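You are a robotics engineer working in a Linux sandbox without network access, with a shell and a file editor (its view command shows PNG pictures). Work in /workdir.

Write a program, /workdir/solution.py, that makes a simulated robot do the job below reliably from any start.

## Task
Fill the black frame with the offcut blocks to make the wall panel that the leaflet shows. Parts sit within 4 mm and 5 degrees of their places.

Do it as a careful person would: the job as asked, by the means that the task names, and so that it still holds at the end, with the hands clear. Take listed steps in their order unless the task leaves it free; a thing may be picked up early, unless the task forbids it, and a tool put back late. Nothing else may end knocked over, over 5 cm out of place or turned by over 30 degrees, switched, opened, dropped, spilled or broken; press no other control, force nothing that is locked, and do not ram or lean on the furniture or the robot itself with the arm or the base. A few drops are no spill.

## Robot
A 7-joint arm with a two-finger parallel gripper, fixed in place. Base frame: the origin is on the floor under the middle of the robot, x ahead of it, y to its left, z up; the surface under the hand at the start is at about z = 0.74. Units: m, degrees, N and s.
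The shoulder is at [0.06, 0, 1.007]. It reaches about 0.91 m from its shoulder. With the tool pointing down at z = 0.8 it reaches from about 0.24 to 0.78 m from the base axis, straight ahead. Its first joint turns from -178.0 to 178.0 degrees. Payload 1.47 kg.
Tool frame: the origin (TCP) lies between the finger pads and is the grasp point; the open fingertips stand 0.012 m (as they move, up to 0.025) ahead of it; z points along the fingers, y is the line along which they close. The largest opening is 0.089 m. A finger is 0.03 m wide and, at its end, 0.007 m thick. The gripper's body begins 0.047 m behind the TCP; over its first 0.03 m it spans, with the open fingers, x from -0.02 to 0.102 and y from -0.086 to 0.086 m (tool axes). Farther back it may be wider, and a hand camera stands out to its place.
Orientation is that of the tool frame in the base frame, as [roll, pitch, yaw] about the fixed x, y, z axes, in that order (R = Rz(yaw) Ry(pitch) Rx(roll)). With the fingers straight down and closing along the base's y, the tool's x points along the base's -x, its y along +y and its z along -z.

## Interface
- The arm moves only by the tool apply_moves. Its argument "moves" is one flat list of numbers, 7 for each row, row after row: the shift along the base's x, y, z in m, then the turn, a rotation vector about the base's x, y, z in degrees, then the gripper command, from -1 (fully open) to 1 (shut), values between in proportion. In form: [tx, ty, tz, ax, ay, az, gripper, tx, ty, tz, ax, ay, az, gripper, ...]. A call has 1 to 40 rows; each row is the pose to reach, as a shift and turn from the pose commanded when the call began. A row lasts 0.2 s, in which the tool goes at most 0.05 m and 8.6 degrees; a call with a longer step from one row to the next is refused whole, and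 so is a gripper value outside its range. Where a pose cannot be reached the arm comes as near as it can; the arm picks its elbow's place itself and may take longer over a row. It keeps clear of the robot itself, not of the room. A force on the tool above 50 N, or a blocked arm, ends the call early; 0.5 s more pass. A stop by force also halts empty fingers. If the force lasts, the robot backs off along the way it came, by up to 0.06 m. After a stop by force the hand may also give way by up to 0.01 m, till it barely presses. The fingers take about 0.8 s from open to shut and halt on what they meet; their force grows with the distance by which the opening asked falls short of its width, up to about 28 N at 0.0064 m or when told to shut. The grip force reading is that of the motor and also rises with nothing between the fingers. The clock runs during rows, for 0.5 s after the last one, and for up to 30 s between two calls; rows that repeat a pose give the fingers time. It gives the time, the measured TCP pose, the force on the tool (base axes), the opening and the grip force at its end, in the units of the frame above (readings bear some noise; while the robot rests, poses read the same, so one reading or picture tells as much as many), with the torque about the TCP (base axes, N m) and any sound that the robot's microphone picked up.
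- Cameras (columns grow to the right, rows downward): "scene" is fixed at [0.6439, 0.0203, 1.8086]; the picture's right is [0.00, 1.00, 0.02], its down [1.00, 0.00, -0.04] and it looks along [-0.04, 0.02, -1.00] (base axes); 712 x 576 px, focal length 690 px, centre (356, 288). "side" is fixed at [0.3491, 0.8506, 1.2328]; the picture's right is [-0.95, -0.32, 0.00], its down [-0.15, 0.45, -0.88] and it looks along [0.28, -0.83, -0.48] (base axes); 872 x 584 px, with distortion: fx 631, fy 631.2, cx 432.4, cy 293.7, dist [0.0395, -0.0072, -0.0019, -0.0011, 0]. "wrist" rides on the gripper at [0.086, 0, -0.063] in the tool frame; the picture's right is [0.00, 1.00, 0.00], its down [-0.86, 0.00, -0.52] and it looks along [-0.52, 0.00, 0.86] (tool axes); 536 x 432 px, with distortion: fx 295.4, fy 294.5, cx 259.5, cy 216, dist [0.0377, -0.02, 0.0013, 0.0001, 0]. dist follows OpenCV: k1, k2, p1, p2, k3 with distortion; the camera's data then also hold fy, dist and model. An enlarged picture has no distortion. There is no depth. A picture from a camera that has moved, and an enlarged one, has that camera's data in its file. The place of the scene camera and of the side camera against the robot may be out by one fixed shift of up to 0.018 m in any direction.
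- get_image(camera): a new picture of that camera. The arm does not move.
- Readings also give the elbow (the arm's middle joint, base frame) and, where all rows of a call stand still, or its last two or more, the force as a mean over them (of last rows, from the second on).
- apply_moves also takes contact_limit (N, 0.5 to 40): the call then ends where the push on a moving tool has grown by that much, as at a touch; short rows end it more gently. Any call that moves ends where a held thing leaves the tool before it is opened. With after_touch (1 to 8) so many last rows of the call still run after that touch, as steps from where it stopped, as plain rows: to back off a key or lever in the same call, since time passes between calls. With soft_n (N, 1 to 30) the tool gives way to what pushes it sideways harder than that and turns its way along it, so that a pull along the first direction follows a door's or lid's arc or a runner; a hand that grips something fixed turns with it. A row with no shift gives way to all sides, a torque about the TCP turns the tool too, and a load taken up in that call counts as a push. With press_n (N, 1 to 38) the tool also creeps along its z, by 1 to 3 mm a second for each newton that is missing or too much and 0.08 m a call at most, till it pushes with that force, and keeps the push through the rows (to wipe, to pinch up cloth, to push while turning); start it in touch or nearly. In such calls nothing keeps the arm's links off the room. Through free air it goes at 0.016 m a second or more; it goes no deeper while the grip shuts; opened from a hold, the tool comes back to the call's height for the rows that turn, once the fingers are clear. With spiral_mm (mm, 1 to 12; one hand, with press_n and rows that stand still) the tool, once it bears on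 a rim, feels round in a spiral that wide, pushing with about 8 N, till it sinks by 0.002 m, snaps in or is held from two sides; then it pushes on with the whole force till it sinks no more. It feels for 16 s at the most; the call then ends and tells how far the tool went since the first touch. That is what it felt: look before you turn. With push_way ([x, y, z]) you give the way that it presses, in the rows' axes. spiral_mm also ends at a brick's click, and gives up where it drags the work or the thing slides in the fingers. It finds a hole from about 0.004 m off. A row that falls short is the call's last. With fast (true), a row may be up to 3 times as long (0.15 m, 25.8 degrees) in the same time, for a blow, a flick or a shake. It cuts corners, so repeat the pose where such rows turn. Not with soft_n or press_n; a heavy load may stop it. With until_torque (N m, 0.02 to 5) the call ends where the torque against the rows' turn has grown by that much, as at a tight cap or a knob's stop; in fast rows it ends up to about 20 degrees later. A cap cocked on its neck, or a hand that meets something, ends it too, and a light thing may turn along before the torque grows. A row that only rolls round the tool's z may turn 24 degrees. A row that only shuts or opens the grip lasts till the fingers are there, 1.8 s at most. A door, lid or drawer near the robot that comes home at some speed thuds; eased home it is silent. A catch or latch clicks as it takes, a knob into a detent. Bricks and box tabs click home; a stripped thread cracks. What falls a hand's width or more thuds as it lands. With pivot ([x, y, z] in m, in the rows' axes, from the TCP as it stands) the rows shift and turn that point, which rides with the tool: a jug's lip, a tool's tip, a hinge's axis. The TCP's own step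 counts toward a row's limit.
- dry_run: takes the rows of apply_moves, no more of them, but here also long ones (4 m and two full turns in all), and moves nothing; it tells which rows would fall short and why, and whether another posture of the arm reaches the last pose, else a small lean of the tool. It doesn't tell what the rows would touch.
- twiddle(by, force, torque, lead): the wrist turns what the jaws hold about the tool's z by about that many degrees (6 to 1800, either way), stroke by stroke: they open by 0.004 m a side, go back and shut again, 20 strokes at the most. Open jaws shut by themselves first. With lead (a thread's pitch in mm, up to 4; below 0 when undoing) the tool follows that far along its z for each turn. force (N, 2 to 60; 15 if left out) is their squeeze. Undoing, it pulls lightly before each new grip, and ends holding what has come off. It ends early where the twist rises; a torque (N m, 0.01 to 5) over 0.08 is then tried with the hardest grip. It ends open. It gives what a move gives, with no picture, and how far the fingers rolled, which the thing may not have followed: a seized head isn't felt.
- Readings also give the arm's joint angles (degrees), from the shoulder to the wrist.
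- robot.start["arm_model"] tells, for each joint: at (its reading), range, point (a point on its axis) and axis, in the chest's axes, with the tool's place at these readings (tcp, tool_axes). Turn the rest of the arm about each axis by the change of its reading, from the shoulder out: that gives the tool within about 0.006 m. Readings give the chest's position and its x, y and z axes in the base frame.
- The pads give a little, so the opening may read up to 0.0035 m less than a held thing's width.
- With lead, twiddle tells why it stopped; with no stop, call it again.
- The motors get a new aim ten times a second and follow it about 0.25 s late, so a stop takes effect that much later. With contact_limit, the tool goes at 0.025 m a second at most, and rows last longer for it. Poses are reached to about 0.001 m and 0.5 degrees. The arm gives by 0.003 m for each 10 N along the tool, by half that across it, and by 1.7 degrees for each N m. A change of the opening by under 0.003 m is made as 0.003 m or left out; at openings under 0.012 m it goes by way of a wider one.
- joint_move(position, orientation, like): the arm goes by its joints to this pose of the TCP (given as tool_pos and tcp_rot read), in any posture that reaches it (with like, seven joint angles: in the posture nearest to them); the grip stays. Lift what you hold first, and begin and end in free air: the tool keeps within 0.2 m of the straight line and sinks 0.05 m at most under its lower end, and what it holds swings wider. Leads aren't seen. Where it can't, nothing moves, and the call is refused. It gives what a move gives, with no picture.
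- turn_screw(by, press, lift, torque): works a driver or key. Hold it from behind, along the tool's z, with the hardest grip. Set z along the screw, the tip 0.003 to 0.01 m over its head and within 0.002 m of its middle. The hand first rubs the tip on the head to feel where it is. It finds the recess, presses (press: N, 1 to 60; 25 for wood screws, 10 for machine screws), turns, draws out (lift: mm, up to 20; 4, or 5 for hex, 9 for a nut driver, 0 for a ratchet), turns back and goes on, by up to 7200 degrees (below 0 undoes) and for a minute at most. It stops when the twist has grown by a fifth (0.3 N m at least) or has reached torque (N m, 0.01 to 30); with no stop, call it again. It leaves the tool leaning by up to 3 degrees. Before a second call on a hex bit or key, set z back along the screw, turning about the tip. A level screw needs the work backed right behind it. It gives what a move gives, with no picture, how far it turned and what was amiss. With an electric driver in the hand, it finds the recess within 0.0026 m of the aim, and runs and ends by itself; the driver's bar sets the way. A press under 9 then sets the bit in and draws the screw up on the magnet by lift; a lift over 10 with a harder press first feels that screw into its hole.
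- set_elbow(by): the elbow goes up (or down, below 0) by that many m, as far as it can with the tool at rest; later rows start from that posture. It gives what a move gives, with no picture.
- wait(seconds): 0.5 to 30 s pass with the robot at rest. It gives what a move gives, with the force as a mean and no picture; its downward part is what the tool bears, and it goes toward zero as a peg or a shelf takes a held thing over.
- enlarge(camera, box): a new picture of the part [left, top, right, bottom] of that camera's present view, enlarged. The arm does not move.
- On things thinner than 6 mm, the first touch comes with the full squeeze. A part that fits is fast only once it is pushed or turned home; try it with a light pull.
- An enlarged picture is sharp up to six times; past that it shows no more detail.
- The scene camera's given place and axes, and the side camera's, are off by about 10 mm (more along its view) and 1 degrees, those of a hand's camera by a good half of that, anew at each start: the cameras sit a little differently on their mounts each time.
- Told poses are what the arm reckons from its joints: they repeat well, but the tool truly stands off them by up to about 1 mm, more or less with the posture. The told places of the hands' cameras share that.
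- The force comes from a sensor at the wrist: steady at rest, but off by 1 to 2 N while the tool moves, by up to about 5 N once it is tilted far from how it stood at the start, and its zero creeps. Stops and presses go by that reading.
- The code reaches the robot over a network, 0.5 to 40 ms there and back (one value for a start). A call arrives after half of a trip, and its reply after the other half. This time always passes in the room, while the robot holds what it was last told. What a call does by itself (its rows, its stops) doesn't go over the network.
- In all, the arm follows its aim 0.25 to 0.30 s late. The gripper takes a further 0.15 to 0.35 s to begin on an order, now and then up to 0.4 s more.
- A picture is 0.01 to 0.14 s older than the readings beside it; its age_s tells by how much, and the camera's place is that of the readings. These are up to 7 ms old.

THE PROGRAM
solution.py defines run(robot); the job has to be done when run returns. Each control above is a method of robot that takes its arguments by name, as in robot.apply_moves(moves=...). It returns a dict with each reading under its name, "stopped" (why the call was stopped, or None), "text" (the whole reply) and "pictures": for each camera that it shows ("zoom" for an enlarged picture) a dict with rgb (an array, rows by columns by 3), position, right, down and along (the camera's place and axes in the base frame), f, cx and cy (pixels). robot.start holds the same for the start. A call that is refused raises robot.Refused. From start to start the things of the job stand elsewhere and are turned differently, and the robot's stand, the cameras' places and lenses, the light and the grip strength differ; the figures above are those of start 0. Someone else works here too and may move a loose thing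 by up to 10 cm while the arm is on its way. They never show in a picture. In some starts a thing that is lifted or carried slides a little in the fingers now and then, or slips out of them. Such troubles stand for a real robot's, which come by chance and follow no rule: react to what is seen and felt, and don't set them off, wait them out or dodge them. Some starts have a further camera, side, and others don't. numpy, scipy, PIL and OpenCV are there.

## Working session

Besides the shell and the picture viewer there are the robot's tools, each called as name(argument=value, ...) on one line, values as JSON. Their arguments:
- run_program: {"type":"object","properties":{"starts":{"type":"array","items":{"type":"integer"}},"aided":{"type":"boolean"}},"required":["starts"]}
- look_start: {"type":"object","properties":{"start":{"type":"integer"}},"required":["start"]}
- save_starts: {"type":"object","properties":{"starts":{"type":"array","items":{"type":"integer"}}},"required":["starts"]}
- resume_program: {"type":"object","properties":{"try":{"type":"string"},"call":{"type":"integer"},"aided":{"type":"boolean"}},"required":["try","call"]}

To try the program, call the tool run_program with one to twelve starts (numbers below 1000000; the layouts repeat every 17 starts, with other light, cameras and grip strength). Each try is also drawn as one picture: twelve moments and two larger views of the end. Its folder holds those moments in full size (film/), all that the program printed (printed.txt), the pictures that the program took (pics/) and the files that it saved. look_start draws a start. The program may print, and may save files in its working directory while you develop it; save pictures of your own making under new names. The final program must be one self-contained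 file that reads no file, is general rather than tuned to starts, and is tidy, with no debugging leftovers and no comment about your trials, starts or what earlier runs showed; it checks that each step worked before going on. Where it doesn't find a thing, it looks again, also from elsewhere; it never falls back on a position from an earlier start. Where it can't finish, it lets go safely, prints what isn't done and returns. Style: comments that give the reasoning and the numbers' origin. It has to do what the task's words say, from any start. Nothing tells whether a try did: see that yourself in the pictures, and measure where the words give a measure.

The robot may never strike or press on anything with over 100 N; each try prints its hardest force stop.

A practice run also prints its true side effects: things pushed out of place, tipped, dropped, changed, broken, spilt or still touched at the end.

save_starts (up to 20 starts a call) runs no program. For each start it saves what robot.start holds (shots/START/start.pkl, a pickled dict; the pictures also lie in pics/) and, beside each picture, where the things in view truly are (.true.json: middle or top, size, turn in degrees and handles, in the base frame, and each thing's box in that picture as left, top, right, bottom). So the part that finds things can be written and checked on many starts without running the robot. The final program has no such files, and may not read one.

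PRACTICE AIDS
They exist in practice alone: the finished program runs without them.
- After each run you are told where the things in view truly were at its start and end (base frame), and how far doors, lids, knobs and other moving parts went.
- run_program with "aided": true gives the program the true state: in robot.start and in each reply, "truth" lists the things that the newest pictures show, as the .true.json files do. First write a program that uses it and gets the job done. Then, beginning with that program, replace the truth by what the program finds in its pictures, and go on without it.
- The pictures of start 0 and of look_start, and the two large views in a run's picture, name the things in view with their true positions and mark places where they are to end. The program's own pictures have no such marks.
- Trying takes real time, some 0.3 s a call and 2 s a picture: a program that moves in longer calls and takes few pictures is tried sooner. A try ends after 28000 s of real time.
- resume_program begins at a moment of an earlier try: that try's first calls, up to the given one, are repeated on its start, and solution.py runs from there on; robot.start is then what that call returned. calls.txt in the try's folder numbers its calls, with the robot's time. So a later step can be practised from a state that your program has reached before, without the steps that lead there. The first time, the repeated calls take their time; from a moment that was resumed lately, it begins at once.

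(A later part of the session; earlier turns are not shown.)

View /workdir/pics/m0.png

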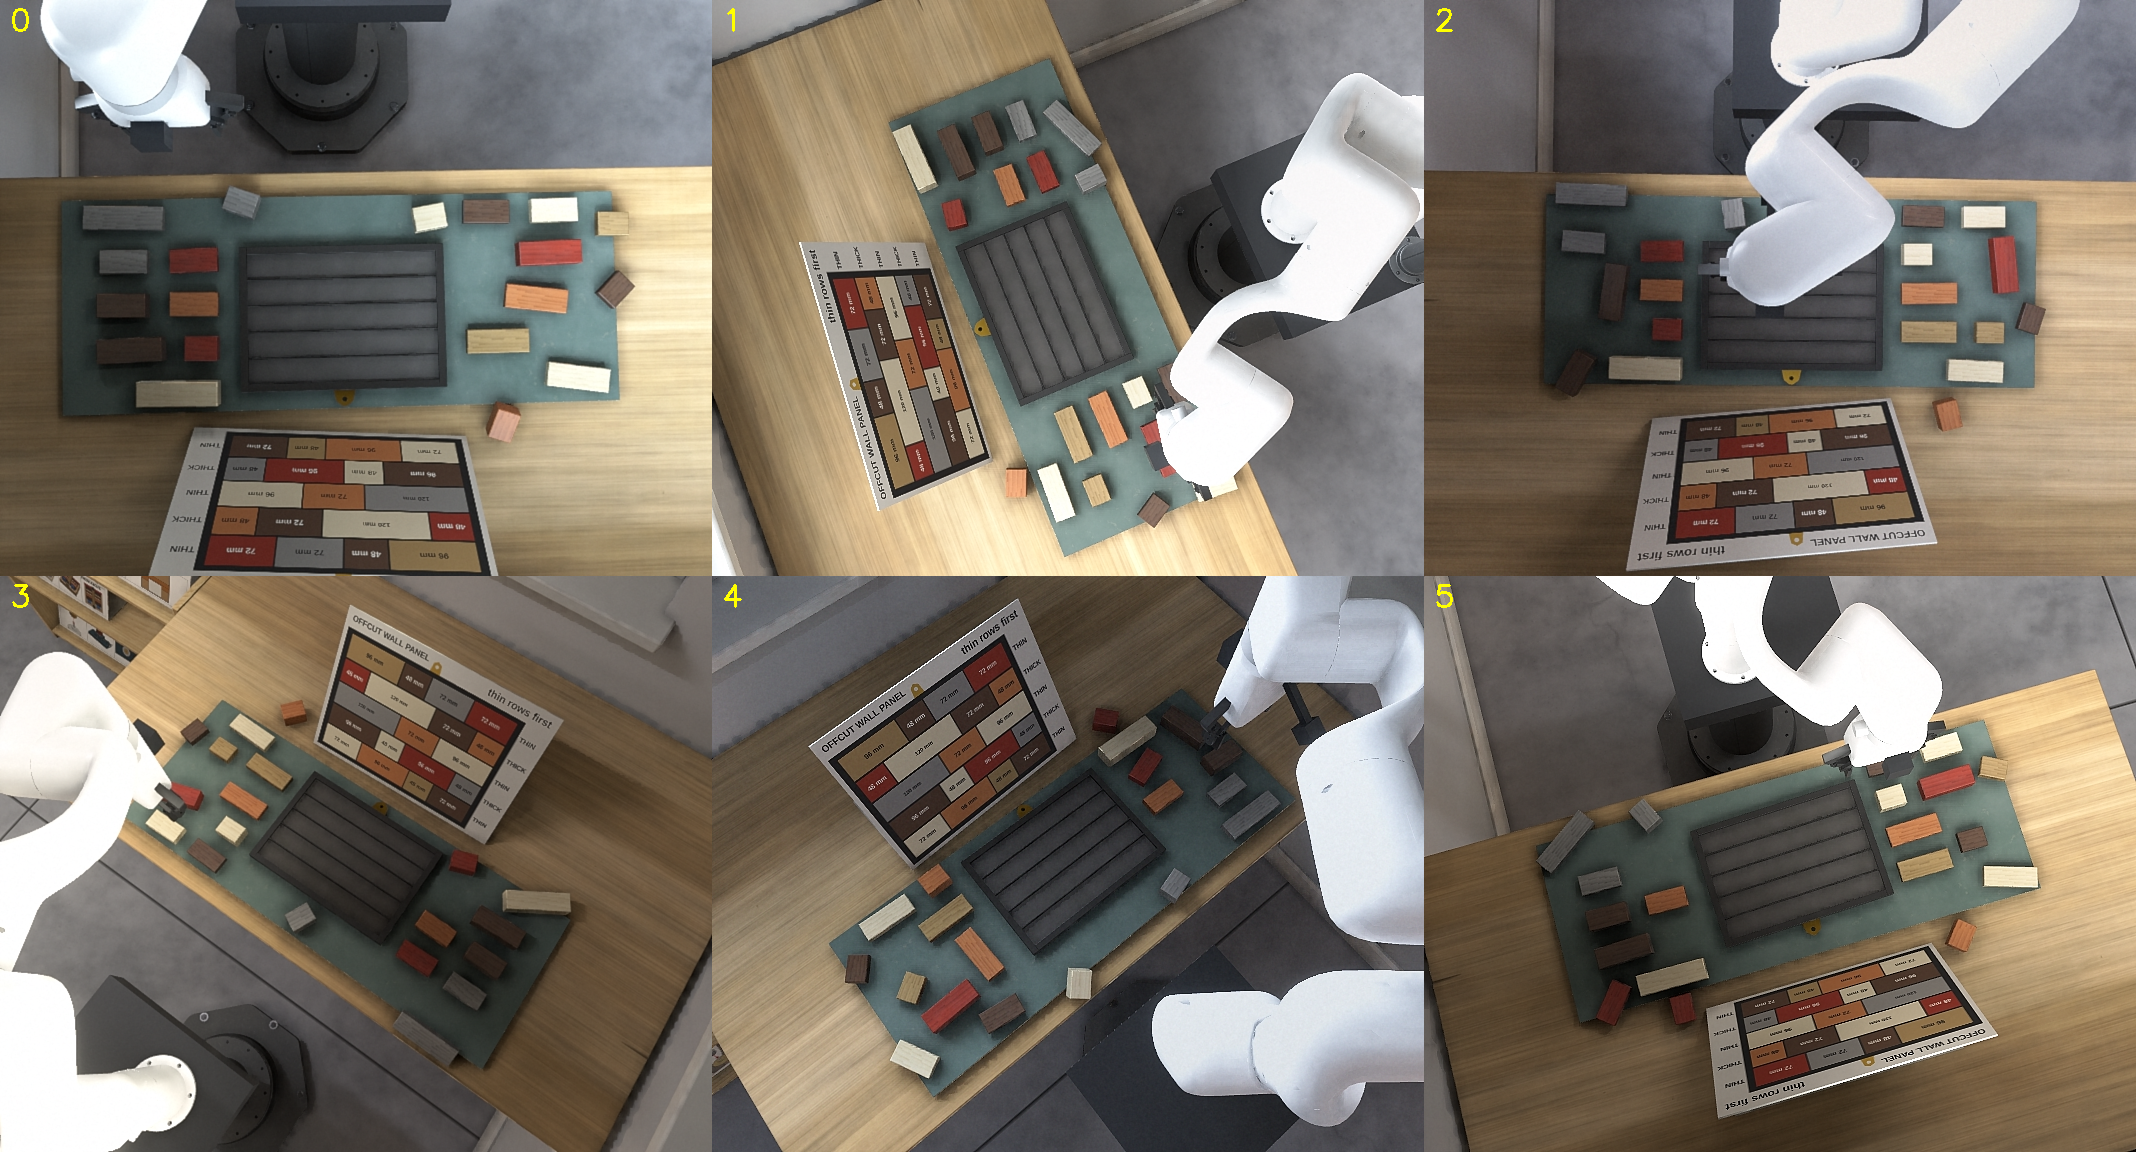

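View /workdir/pics/m6.png

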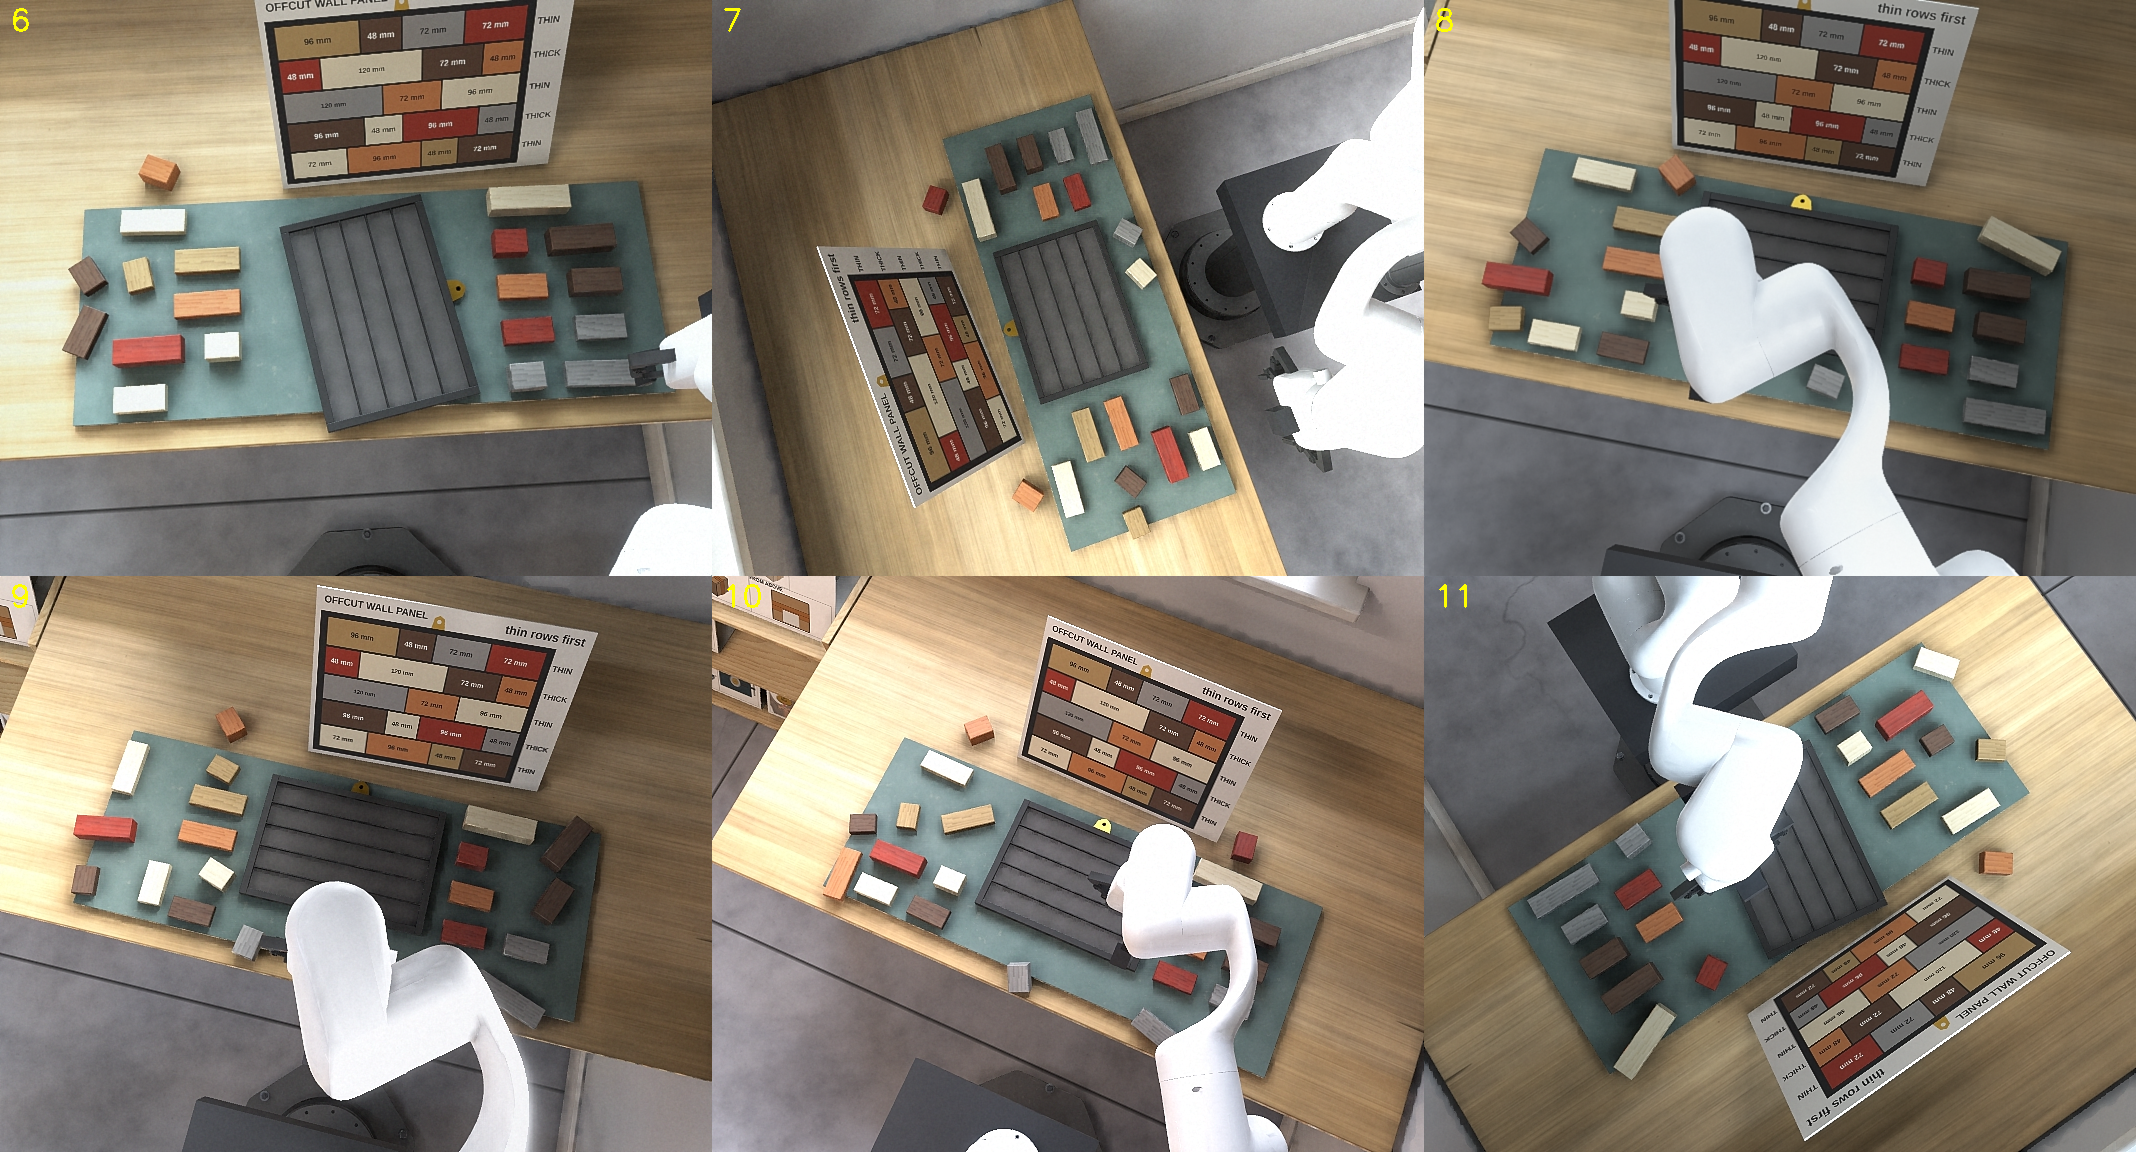

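View /workdir/pics/m12.png

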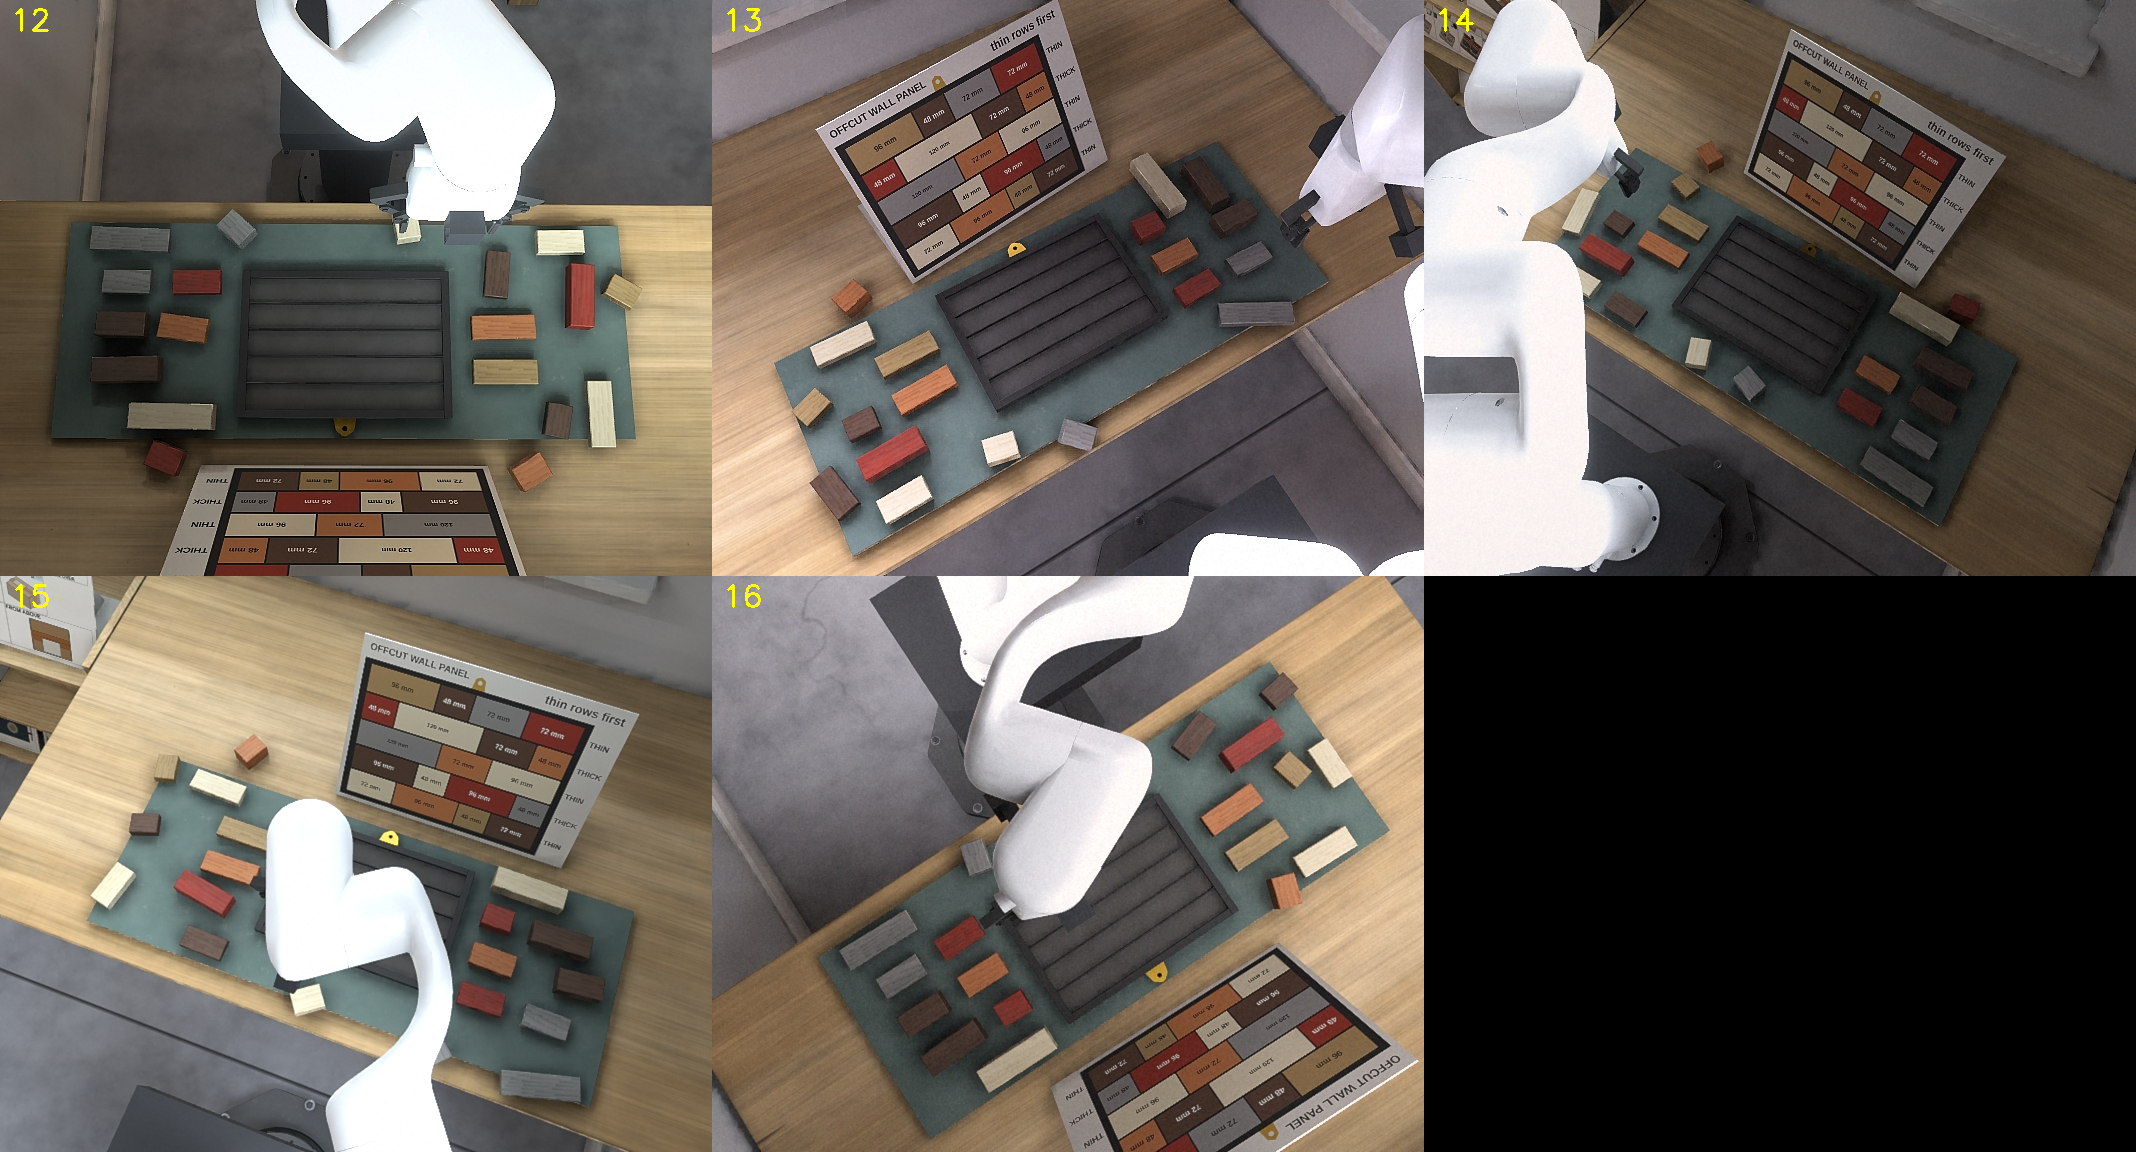

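```bash
cd /workdir; cat > /workdir/dump.py <<'E'
import json,glob,pickle,sys
import numpy as np
def truth(i):
    d={}
    for f in glob.glob(f'shots/{i}/pics/*.true.json'):
        for t in json.load(open(f))['things']:
            d[t['name']]=t
    return d
if __name__=='__main__':
  names={}
  for i in range(17):
    d=truth(i)
    s=pickle.load(open(f'shots/{i}/start.pkl','rb'))
    f=d.get('black panel frame')
    print(i,len(d),'frame',f and (f['centre'],f['yaw'],f['tilt']),'tool',s['tool_pos'],s['tcp_rot'],list(s['pictures']), s['chest position'])
    print('    scene',s['pictures']['scene']['position'],s['pictures']['scene']['f'],'wrist f',s['pictures']['wrist']['f'],s['pictures']['wrist']['rgb'].shape, s['joint angles'])
    for n,t in d.items():
        names.setdefault(n,[]).append(t)
        if t['tilt'] or (abs(t['foot_top_z'][0]-f['foot_top_z'][0])>0.001): print('      ',n,t['centre'],t['yaw'],t['tilt'],t['foot_top_z'])
  for n,l in sorted(names.items()):
    c=np.array([t['centre'] for t in l])
    print(n,len(l),set(tuple(t['size']) for t in l),c.min(0),c.max(0), 'rmax',np.hypot(c[:,0],c[:,1]).max().round(3))
E
python3 dump.py
```

```text
0 16 frame ([0.673, 0.03, 0.76], -90.0, 0) tool [0.4341, -0.159, 1.0439] [-180.0, -0.2, 179.9] ['scene', 'wrist', 'side'] [-0.0002, -0.0, 1.0071]
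    scene [0.6439 0.0203 1.8086] 689.5 wrist f 295.4 (432, 536, 3) [-42.2, -14.6, 16.9, 118.8, 4.3, 75.4, 153.2]
       short thick cherry block [0.827, 0.272, 0.762] -18.0 17 [0.74, 0.784]
1 16 frame ([0.573, -0.02, 0.76], -90.0, 0) tool [0.4613, 0.2686, 1.0126] [-180.0, 0.0, -179.9] ['scene', 'wrist', 'side'] [0.0001, -0.0, 1.007]
    scene [0.5827 0.1311 2.182 ] 791.3 wrist f 295.4 (432, 536, 3) [29.2, 1.1, 4.6, 108.1, -0.1, 70.9, -146.2]
       short thick cherry block [0.728, 0.257, 0.756] -112.0 0 [0.74, 0.772]
2 16 frame ([0.523, -0.02, 0.76], -90.0, 0) tool [0.4589, -0.0612, 1.037] [-180.0, 0.0, -179.9] ['scene', 'wrist', 'side'] [-0.0001, -0.0001, 1.0071]
    scene [ 0.4862 -0.0692  1.8426] 627.6 wrist f 295.4 (432, 536, 3) [-94.5, -46.6, 61.2, 117.5, 39.6, 89.6, 136.4]
       short thick cherry block [0.696, 0.254, 0.756] 15.0 0 [0.74, 0.772]
3 16 frame ([0.623, -0.02, 0.76], -90.0, 0) tool [0.451, 0.2103, 1.0576] [180.0, 0.0, -180.0] ['scene', 'wrist', 'side'] [-0.0, -0.0, 1.007]
    scene [ 0.3488 -0.2365  1.8057] 558.0 wrist f 295.4 (432, 536, 3) [36.2, -7.0, -7.5, 109.7, -0.9, 77.3, -151.0]
       short thick cherry block [0.809, 0.258, 0.756] 140.0 0 [0.74, 0.772]
       longest thin grey block [0.409, -0.337, 0.755] 90.0 28 [0.739, 0.771]
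4 16 frame ([0.473, -0.02, 0.76], -90.0, 0) tool [0.3778, -0.2675, 1.0799] [180.0, 0.0, -179.9] ['scene', 'wrist', 'side'] [-0.0001, 0.0001, 1.0069]
    scene [0.1803 0.2072 1.7657] 577.2 wrist f 295.4 (432, 536, 3) [-36.6, -12.3, -3.1, 111.4, -0.7, 80.9, 140.4]
       short thick red block [0.638, -0.273, 0.755] -140.0 0 [0.74, 0.77]
       short thick maple block [0.261, 0.106, 0.765] -43.0 22 [0.739, 0.79]
5 16 frame ([0.494, -0.011, 0.76], -88.0, 0) tool [0.4103, 0.1318, 1.0741] [-179.9, -0.1, 180.0] ['scene', 'wrist', 'side'] [0.0001, 0.0, 1.0069]
    scene [ 0.6694 -0.077   2.1598] 791.3 wrist f 295.4 (432, 536, 3) [69.8, -27.4, -38.3, 118.9, -16.7, 83.6, -143.4]
       short thick red block [0.677, -0.268, 0.755] 179.0 0 [0.74, 0.77]
       short thick cherry block [0.691, 0.242, 0.756] -40.0 0 [0.74, 0.772]
6 16 frame ([0.567, -0.041, 0.76], -169.0, 0) tool [0.4133, -0.3378, 1.0294] [-179.9, 0.0, -180.0] ['scene', 'wrist', 'side'] [0.0, 0.0, 1.0072]
    scene [0.3072 0.0136 1.7727] 706.4 wrist f 295.4 (432, 536, 3) [-58.9, 2.0, 15.5, 104.4, -0.6, 73.7, 136.8]
       short thick cherry block [0.803, 0.294, 0.756] 67.0 0 [0.74, 0.772]
7 16 frame ([0.573, 0.03, 0.76], -90.0, 0) tool [0.318, 0.2948, 1.0066] [180.0, 0.1, -179.9] ['scene', 'wrist', 'side'] [-0.0001, 0.0001, 1.0071]
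    scene [0.6026 0.168  1.817 ] 535.2 wrist f 295.4 (432, 536, 3) [47.7, -16.4, 1.0, 127.2, 0.3, 69.1, -131.5]
       short thick red block [0.749, -0.273, 0.755] 54.0 0 [0.74, 0.77]
       short thick cherry block [0.744, 0.338, 0.756] 130.0 0 [0.74, 0.772]
8 16 frame ([0.623, 0.03, 0.76], -90.0, 0) tool [0.4828, 0.0874, 1.0165] [180.0, 0.0, 180.0] ['scene', 'wrist', 'side'] [-0.0, 0.0001, 1.0071]
    scene [0.3414 0.0032 1.8379] 712.2 wrist f 295.4 (432, 536, 3) [94.9, -33.0, -67.8, 116.6, -31.0, 79.0, -142.6]
9 16 frame ([0.623, 0.08, 0.76], -90.0, 0) tool [0.3902, 0.0276, 1.0897] [-179.9, 0.0, -179.9] ['scene', 'wrist', 'side'] [0.0001, 0.0002, 1.007]
    scene [0.3203 0.0033 1.8201] 643.1 wrist f 295.4 (432, 536, 3) [74.6, -47.6, -43.6, 121.0, -30.8, 96.4, -141.9]
       short thick cherry block [0.799, 0.338, 0.756] 44.0 0 [0.74, 0.772]
10 16 frame ([0.573, 0.08, 0.76], -90.0, 0) tool [0.4926, -0.0454, 1.0056] [180.0, 0.0, -180.0] ['scene', 'wrist', 'side'] [-0.0, 0.0001, 1.007]
    scene [ 0.1884 -0.0439  2.0935] 763.2 wrist f 295.4 (432, 536, 3) [87.9, -48.8, -69.4, 115.7, -44.9, 87.3, -149.7]
       short thick red block [0.749, -0.178, 0.755] 6.0 0 [0.74, 0.77]
       short thick cherry block [0.769, 0.38, 0.756] 137.0 0 [0.74, 0.772]
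       longest thin grey block [0.365, -0.168, 0.759] 75.0 20 [0.739, 0.778]
       short thick grey block [0.359, 0.106, 0.765] -154.0 21 [0.739, 0.79]
11 16 frame ([0.448, -0.007, 0.76], 171.0, 0) tool [0.4548, -0.0866, 1.0092] [180.0, 0.0, -179.9] ['scene', 'wrist', 'side'] [-0.0, 0.0001, 1.007]
    scene [ 0.5675 -0.0854  1.8395] 646.2 wrist f 295.4 (432, 536, 3) [-98.0, -47.6, 63.5, 121.3, 41.4, 86.1, 132.0]
       short thick cherry block [0.667, 0.286, 0.756] -127.0 0 [0.74, 0.772]
12 16 frame ([0.523, -0.02, 0.76], -90.0, 0) tool [0.4148, 0.0904, 1.0718] [180.0, 0.0, -180.0] ['scene', 'wrist', 'side'] [-0.0001, -0.0002, 1.0072]
    scene [ 0.651  -0.0185  1.7833] 681.3 wrist f 295.4 (432, 536, 3) [86.6, -42.4, -49.9, 119.2, -31.0, 91.0, -135.3]
       short thick red block [0.678, -0.279, 0.755] -110.0 0 [0.74, 0.77]
       short thick cherry block [0.696, 0.249, 0.756] 121.0 0 [0.74, 0.772]
13 16 frame ([0.573, 0.03, 0.76], -90.0, 0) tool [0.3848, -0.2574, 1.0717] [-180.0, 0.0, -179.9] ['scene', 'wrist', 'side'] [-0.0002, -0.0, 1.007]
    scene [0.1813 0.2097 1.7374] 650.9 wrist f 295.4 (432, 536, 3) [-35.6, -12.6, -2.5, 113.0, -0.5, 79.5, 142.0]
       short thick cherry block [0.739, 0.308, 0.756] -70.0 0 [0.74, 0.772]
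       short thick grey block [0.357, 0.098, 0.764] 47.0 19 [0.739, 0.789]
14 16 frame ([0.523, -0.02, 0.76], -90.0, 0) tool [0.4697, 0.2541, 1.0225] [180.0, 0.0, -179.9] ['scene', 'wrist', 'side'] [-0.0001, 0.0001, 1.007]
    scene [ 0.1911 -0.2167  1.7442] 558.0 wrist f 295.4 (432, 536, 3) [28.3, 0.7, 3.6, 106.9, -0.1, 72.3, -148.2]
       short thick red block [0.68, -0.324, 0.755] 97.0 0 [0.74, 0.77]
       short thick cherry block [0.71, 0.262, 0.756] -116.0 0 [0.74, 0.772]
15 16 frame ([0.573, -0.02, 0.76], -90.0, 0) tool [0.4398, 0.0003, 1.0244] [-179.9, 0.1, -179.9] ['scene', 'wrist', 'side'] [-0.0001, -0.0001, 1.0072]
    scene [ 0.245  -0.1119  1.7839] 660.1 wrist f 295.4 (432, 536, 3) [79.7, -47.8, -57.4, 123.8, -38.8, 87.6, -144.8]
       short thick cherry block [0.758, 0.275, 0.756] 154.0 0 [0.74, 0.772]
16 16 frame ([0.522, -0.076, 0.76], -90.0, 0) tool [0.4431, -0.1346, 1.0463] [-180.0, -0.1, -179.9] ['scene', 'wrist', 'side'] [-0.0002, -0.0, 1.0069]
    scene [ 0.4945 -0.1512  1.7958] 672.0 wrist f 295.4 (432, 536, 3) [-103.0, -42.6, 60.8, 116.1, 36.2, 88.4, 128.6]
black panel frame 17 {(0.314, 0.247, 0.016)} [ 0.448 -0.076  0.76 ] [0.673 0.08  0.76 ] rmax 0.674
long thick red block 17 {(0.096, 0.036, 0.03)} [0.368 0.238 0.767] [0.568 0.491 0.767] rmax 0.741
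long thick walnut block 17 {(0.096, 0.036, 0.032)} [ 0.489 -0.396  0.768] [ 0.711 -0.24   0.768] rmax 0.767
long thin maple block 17 {(0.096, 0.036, 0.016)} [0.467 0.244 0.76 ] [0.761 0.488 0.76 ] rmax 0.856
long thin oak block 17 {(0.096, 0.036, 0.016)} [0.502 0.162 0.76 ] [0.702 0.318 0.76 ] rmax 0.751
longest thick maple block 17 {(0.12, 0.036, 0.032)} [ 0.569 -0.376  0.768] [ 0.769 -0.17   0.768] rmax 0.826
longest thin grey block 17 {(0.12, 0.036, 0.016)} [ 0.301 -0.408  0.755] [ 0.501 -0.168  0.76 ] rmax 0.585
medium thick walnut block 17 {(0.072, 0.036, 0.03)} [ 0.425 -0.408  0.767] [ 0.635 -0.252  0.767] rmax 0.739
medium thin cherry block 17 {(0.072, 0.036, 0.018)} [ 0.435 -0.302  0.761] [ 0.635 -0.146  0.761] rmax 0.665
medium thin grey block 17 {(0.072, 0.036, 0.016)} [ 0.368 -0.408  0.76 ] [ 0.568 -0.252  0.76 ] rmax 0.643
medium thin red block 17 {(0.072, 0.036, 0.018)} [ 0.368 -0.381  0.761] [ 0.633 -0.146  0.761] rmax 0.739
short thick cherry block 17 {(0.048, 0.036, 0.032)} [0.569 0.155 0.756] [0.827 0.38  0.768] rmax 0.871
short thick grey block 17 {(0.048, 0.036, 0.032)} [ 0.287 -0.242  0.764] [0.482 0.197 0.768] rmax 0.508
short thick maple block 17 {(0.048, 0.036, 0.03)} [ 0.261 -0.012  0.765] [0.52  0.294 0.767] rmax 0.591
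short thick red block 17 {(0.048, 0.036, 0.03)} [ 0.551 -0.324  0.755] [ 0.749 -0.134  0.767] rmax 0.797
short thin walnut block 17 {(0.048, 0.036, 0.018)} [0.368 0.292 0.761] [0.651 0.497 0.761] rmax 0.775
```

look_start(start=6)

```text
time: 0.0
tool_pos: [0.4133, -0.3378, 1.0294]
tcp_rot: [-179.9, 0.0, -180.0]
force: [0.0, 0.0, 0.0]
torque: [0.0, 0.0, 0.0]
width: 0.0888
finger_force: 0.0
joint angles: [-58.9, 2.0, 15.5, 104.4, -0.6, 73.7, 136.8]
elbow: [0.103, -0.045, 1.298]
chest position: [0.0, 0.0, 1.0072]
chest axes: [[1.0, 0.0004, 0.0], [-0.0004, 1.0, 0.0], [0.0, 0.0, 1.0]]
pictures: runs/002_start6/pics/000_scene.png, runs/002_start6/pics/000_wrist.png, runs/002_start6/pics/000_side.png
```

View /workdir/runs/002_start6/pics/000_scene.png

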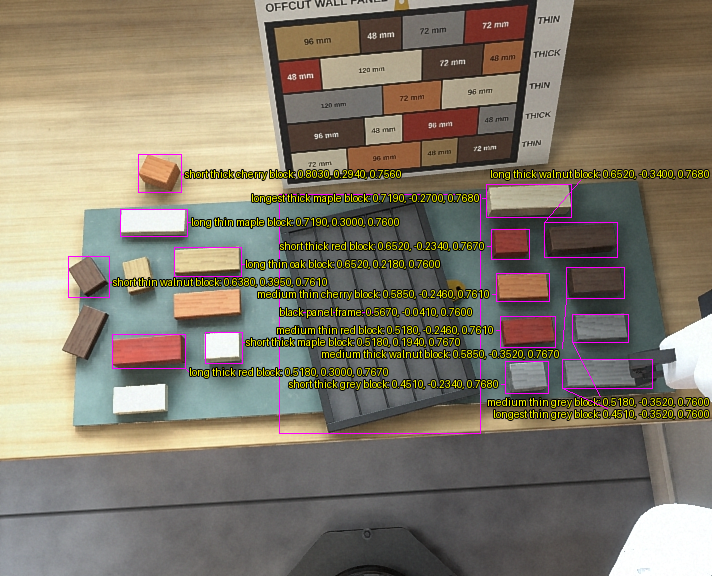

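```bash
cd /workdir; python3 -c "
import cv2, numpy as np
ims=[]
for i in [0,3,4,6,10,11]:
    im=cv2.imread(f'shots/{i}/pics/000_side.png'); print(im.shape)
    im=cv2.resize(im,(872,584)); cv2.putText(im,str(i),(10,30),0,1,(0,255,255),2); ims.append(im)
cv2.imwrite('pics/side.png',np.vstack([np.hstack(ims[0:2]),np.hstack(ims[2:4]),np.hstack(ims[4:])]))
ims=[]
for i in range(16):
    im=cv2.imread(f'shots/{i}/pics/000_wrist.png')
    cv2.putText(im,str(i),(10,30),0,1,(0,255,255),2); ims.append(im)
cv2.imwrite('pics/wr.png',np.vstack([np.hstack(ims[k:k+4]) for k in range(0,16,4)]))
"; ls runs runs/*
```

```text
(584, 872, 3)
(584, 872, 3)
(584, 872, 3)
(584, 872, 3)
(584, 872, 3)
(584, 872, 3)
runs:
002_start6

runs/002_start6:
pics
```

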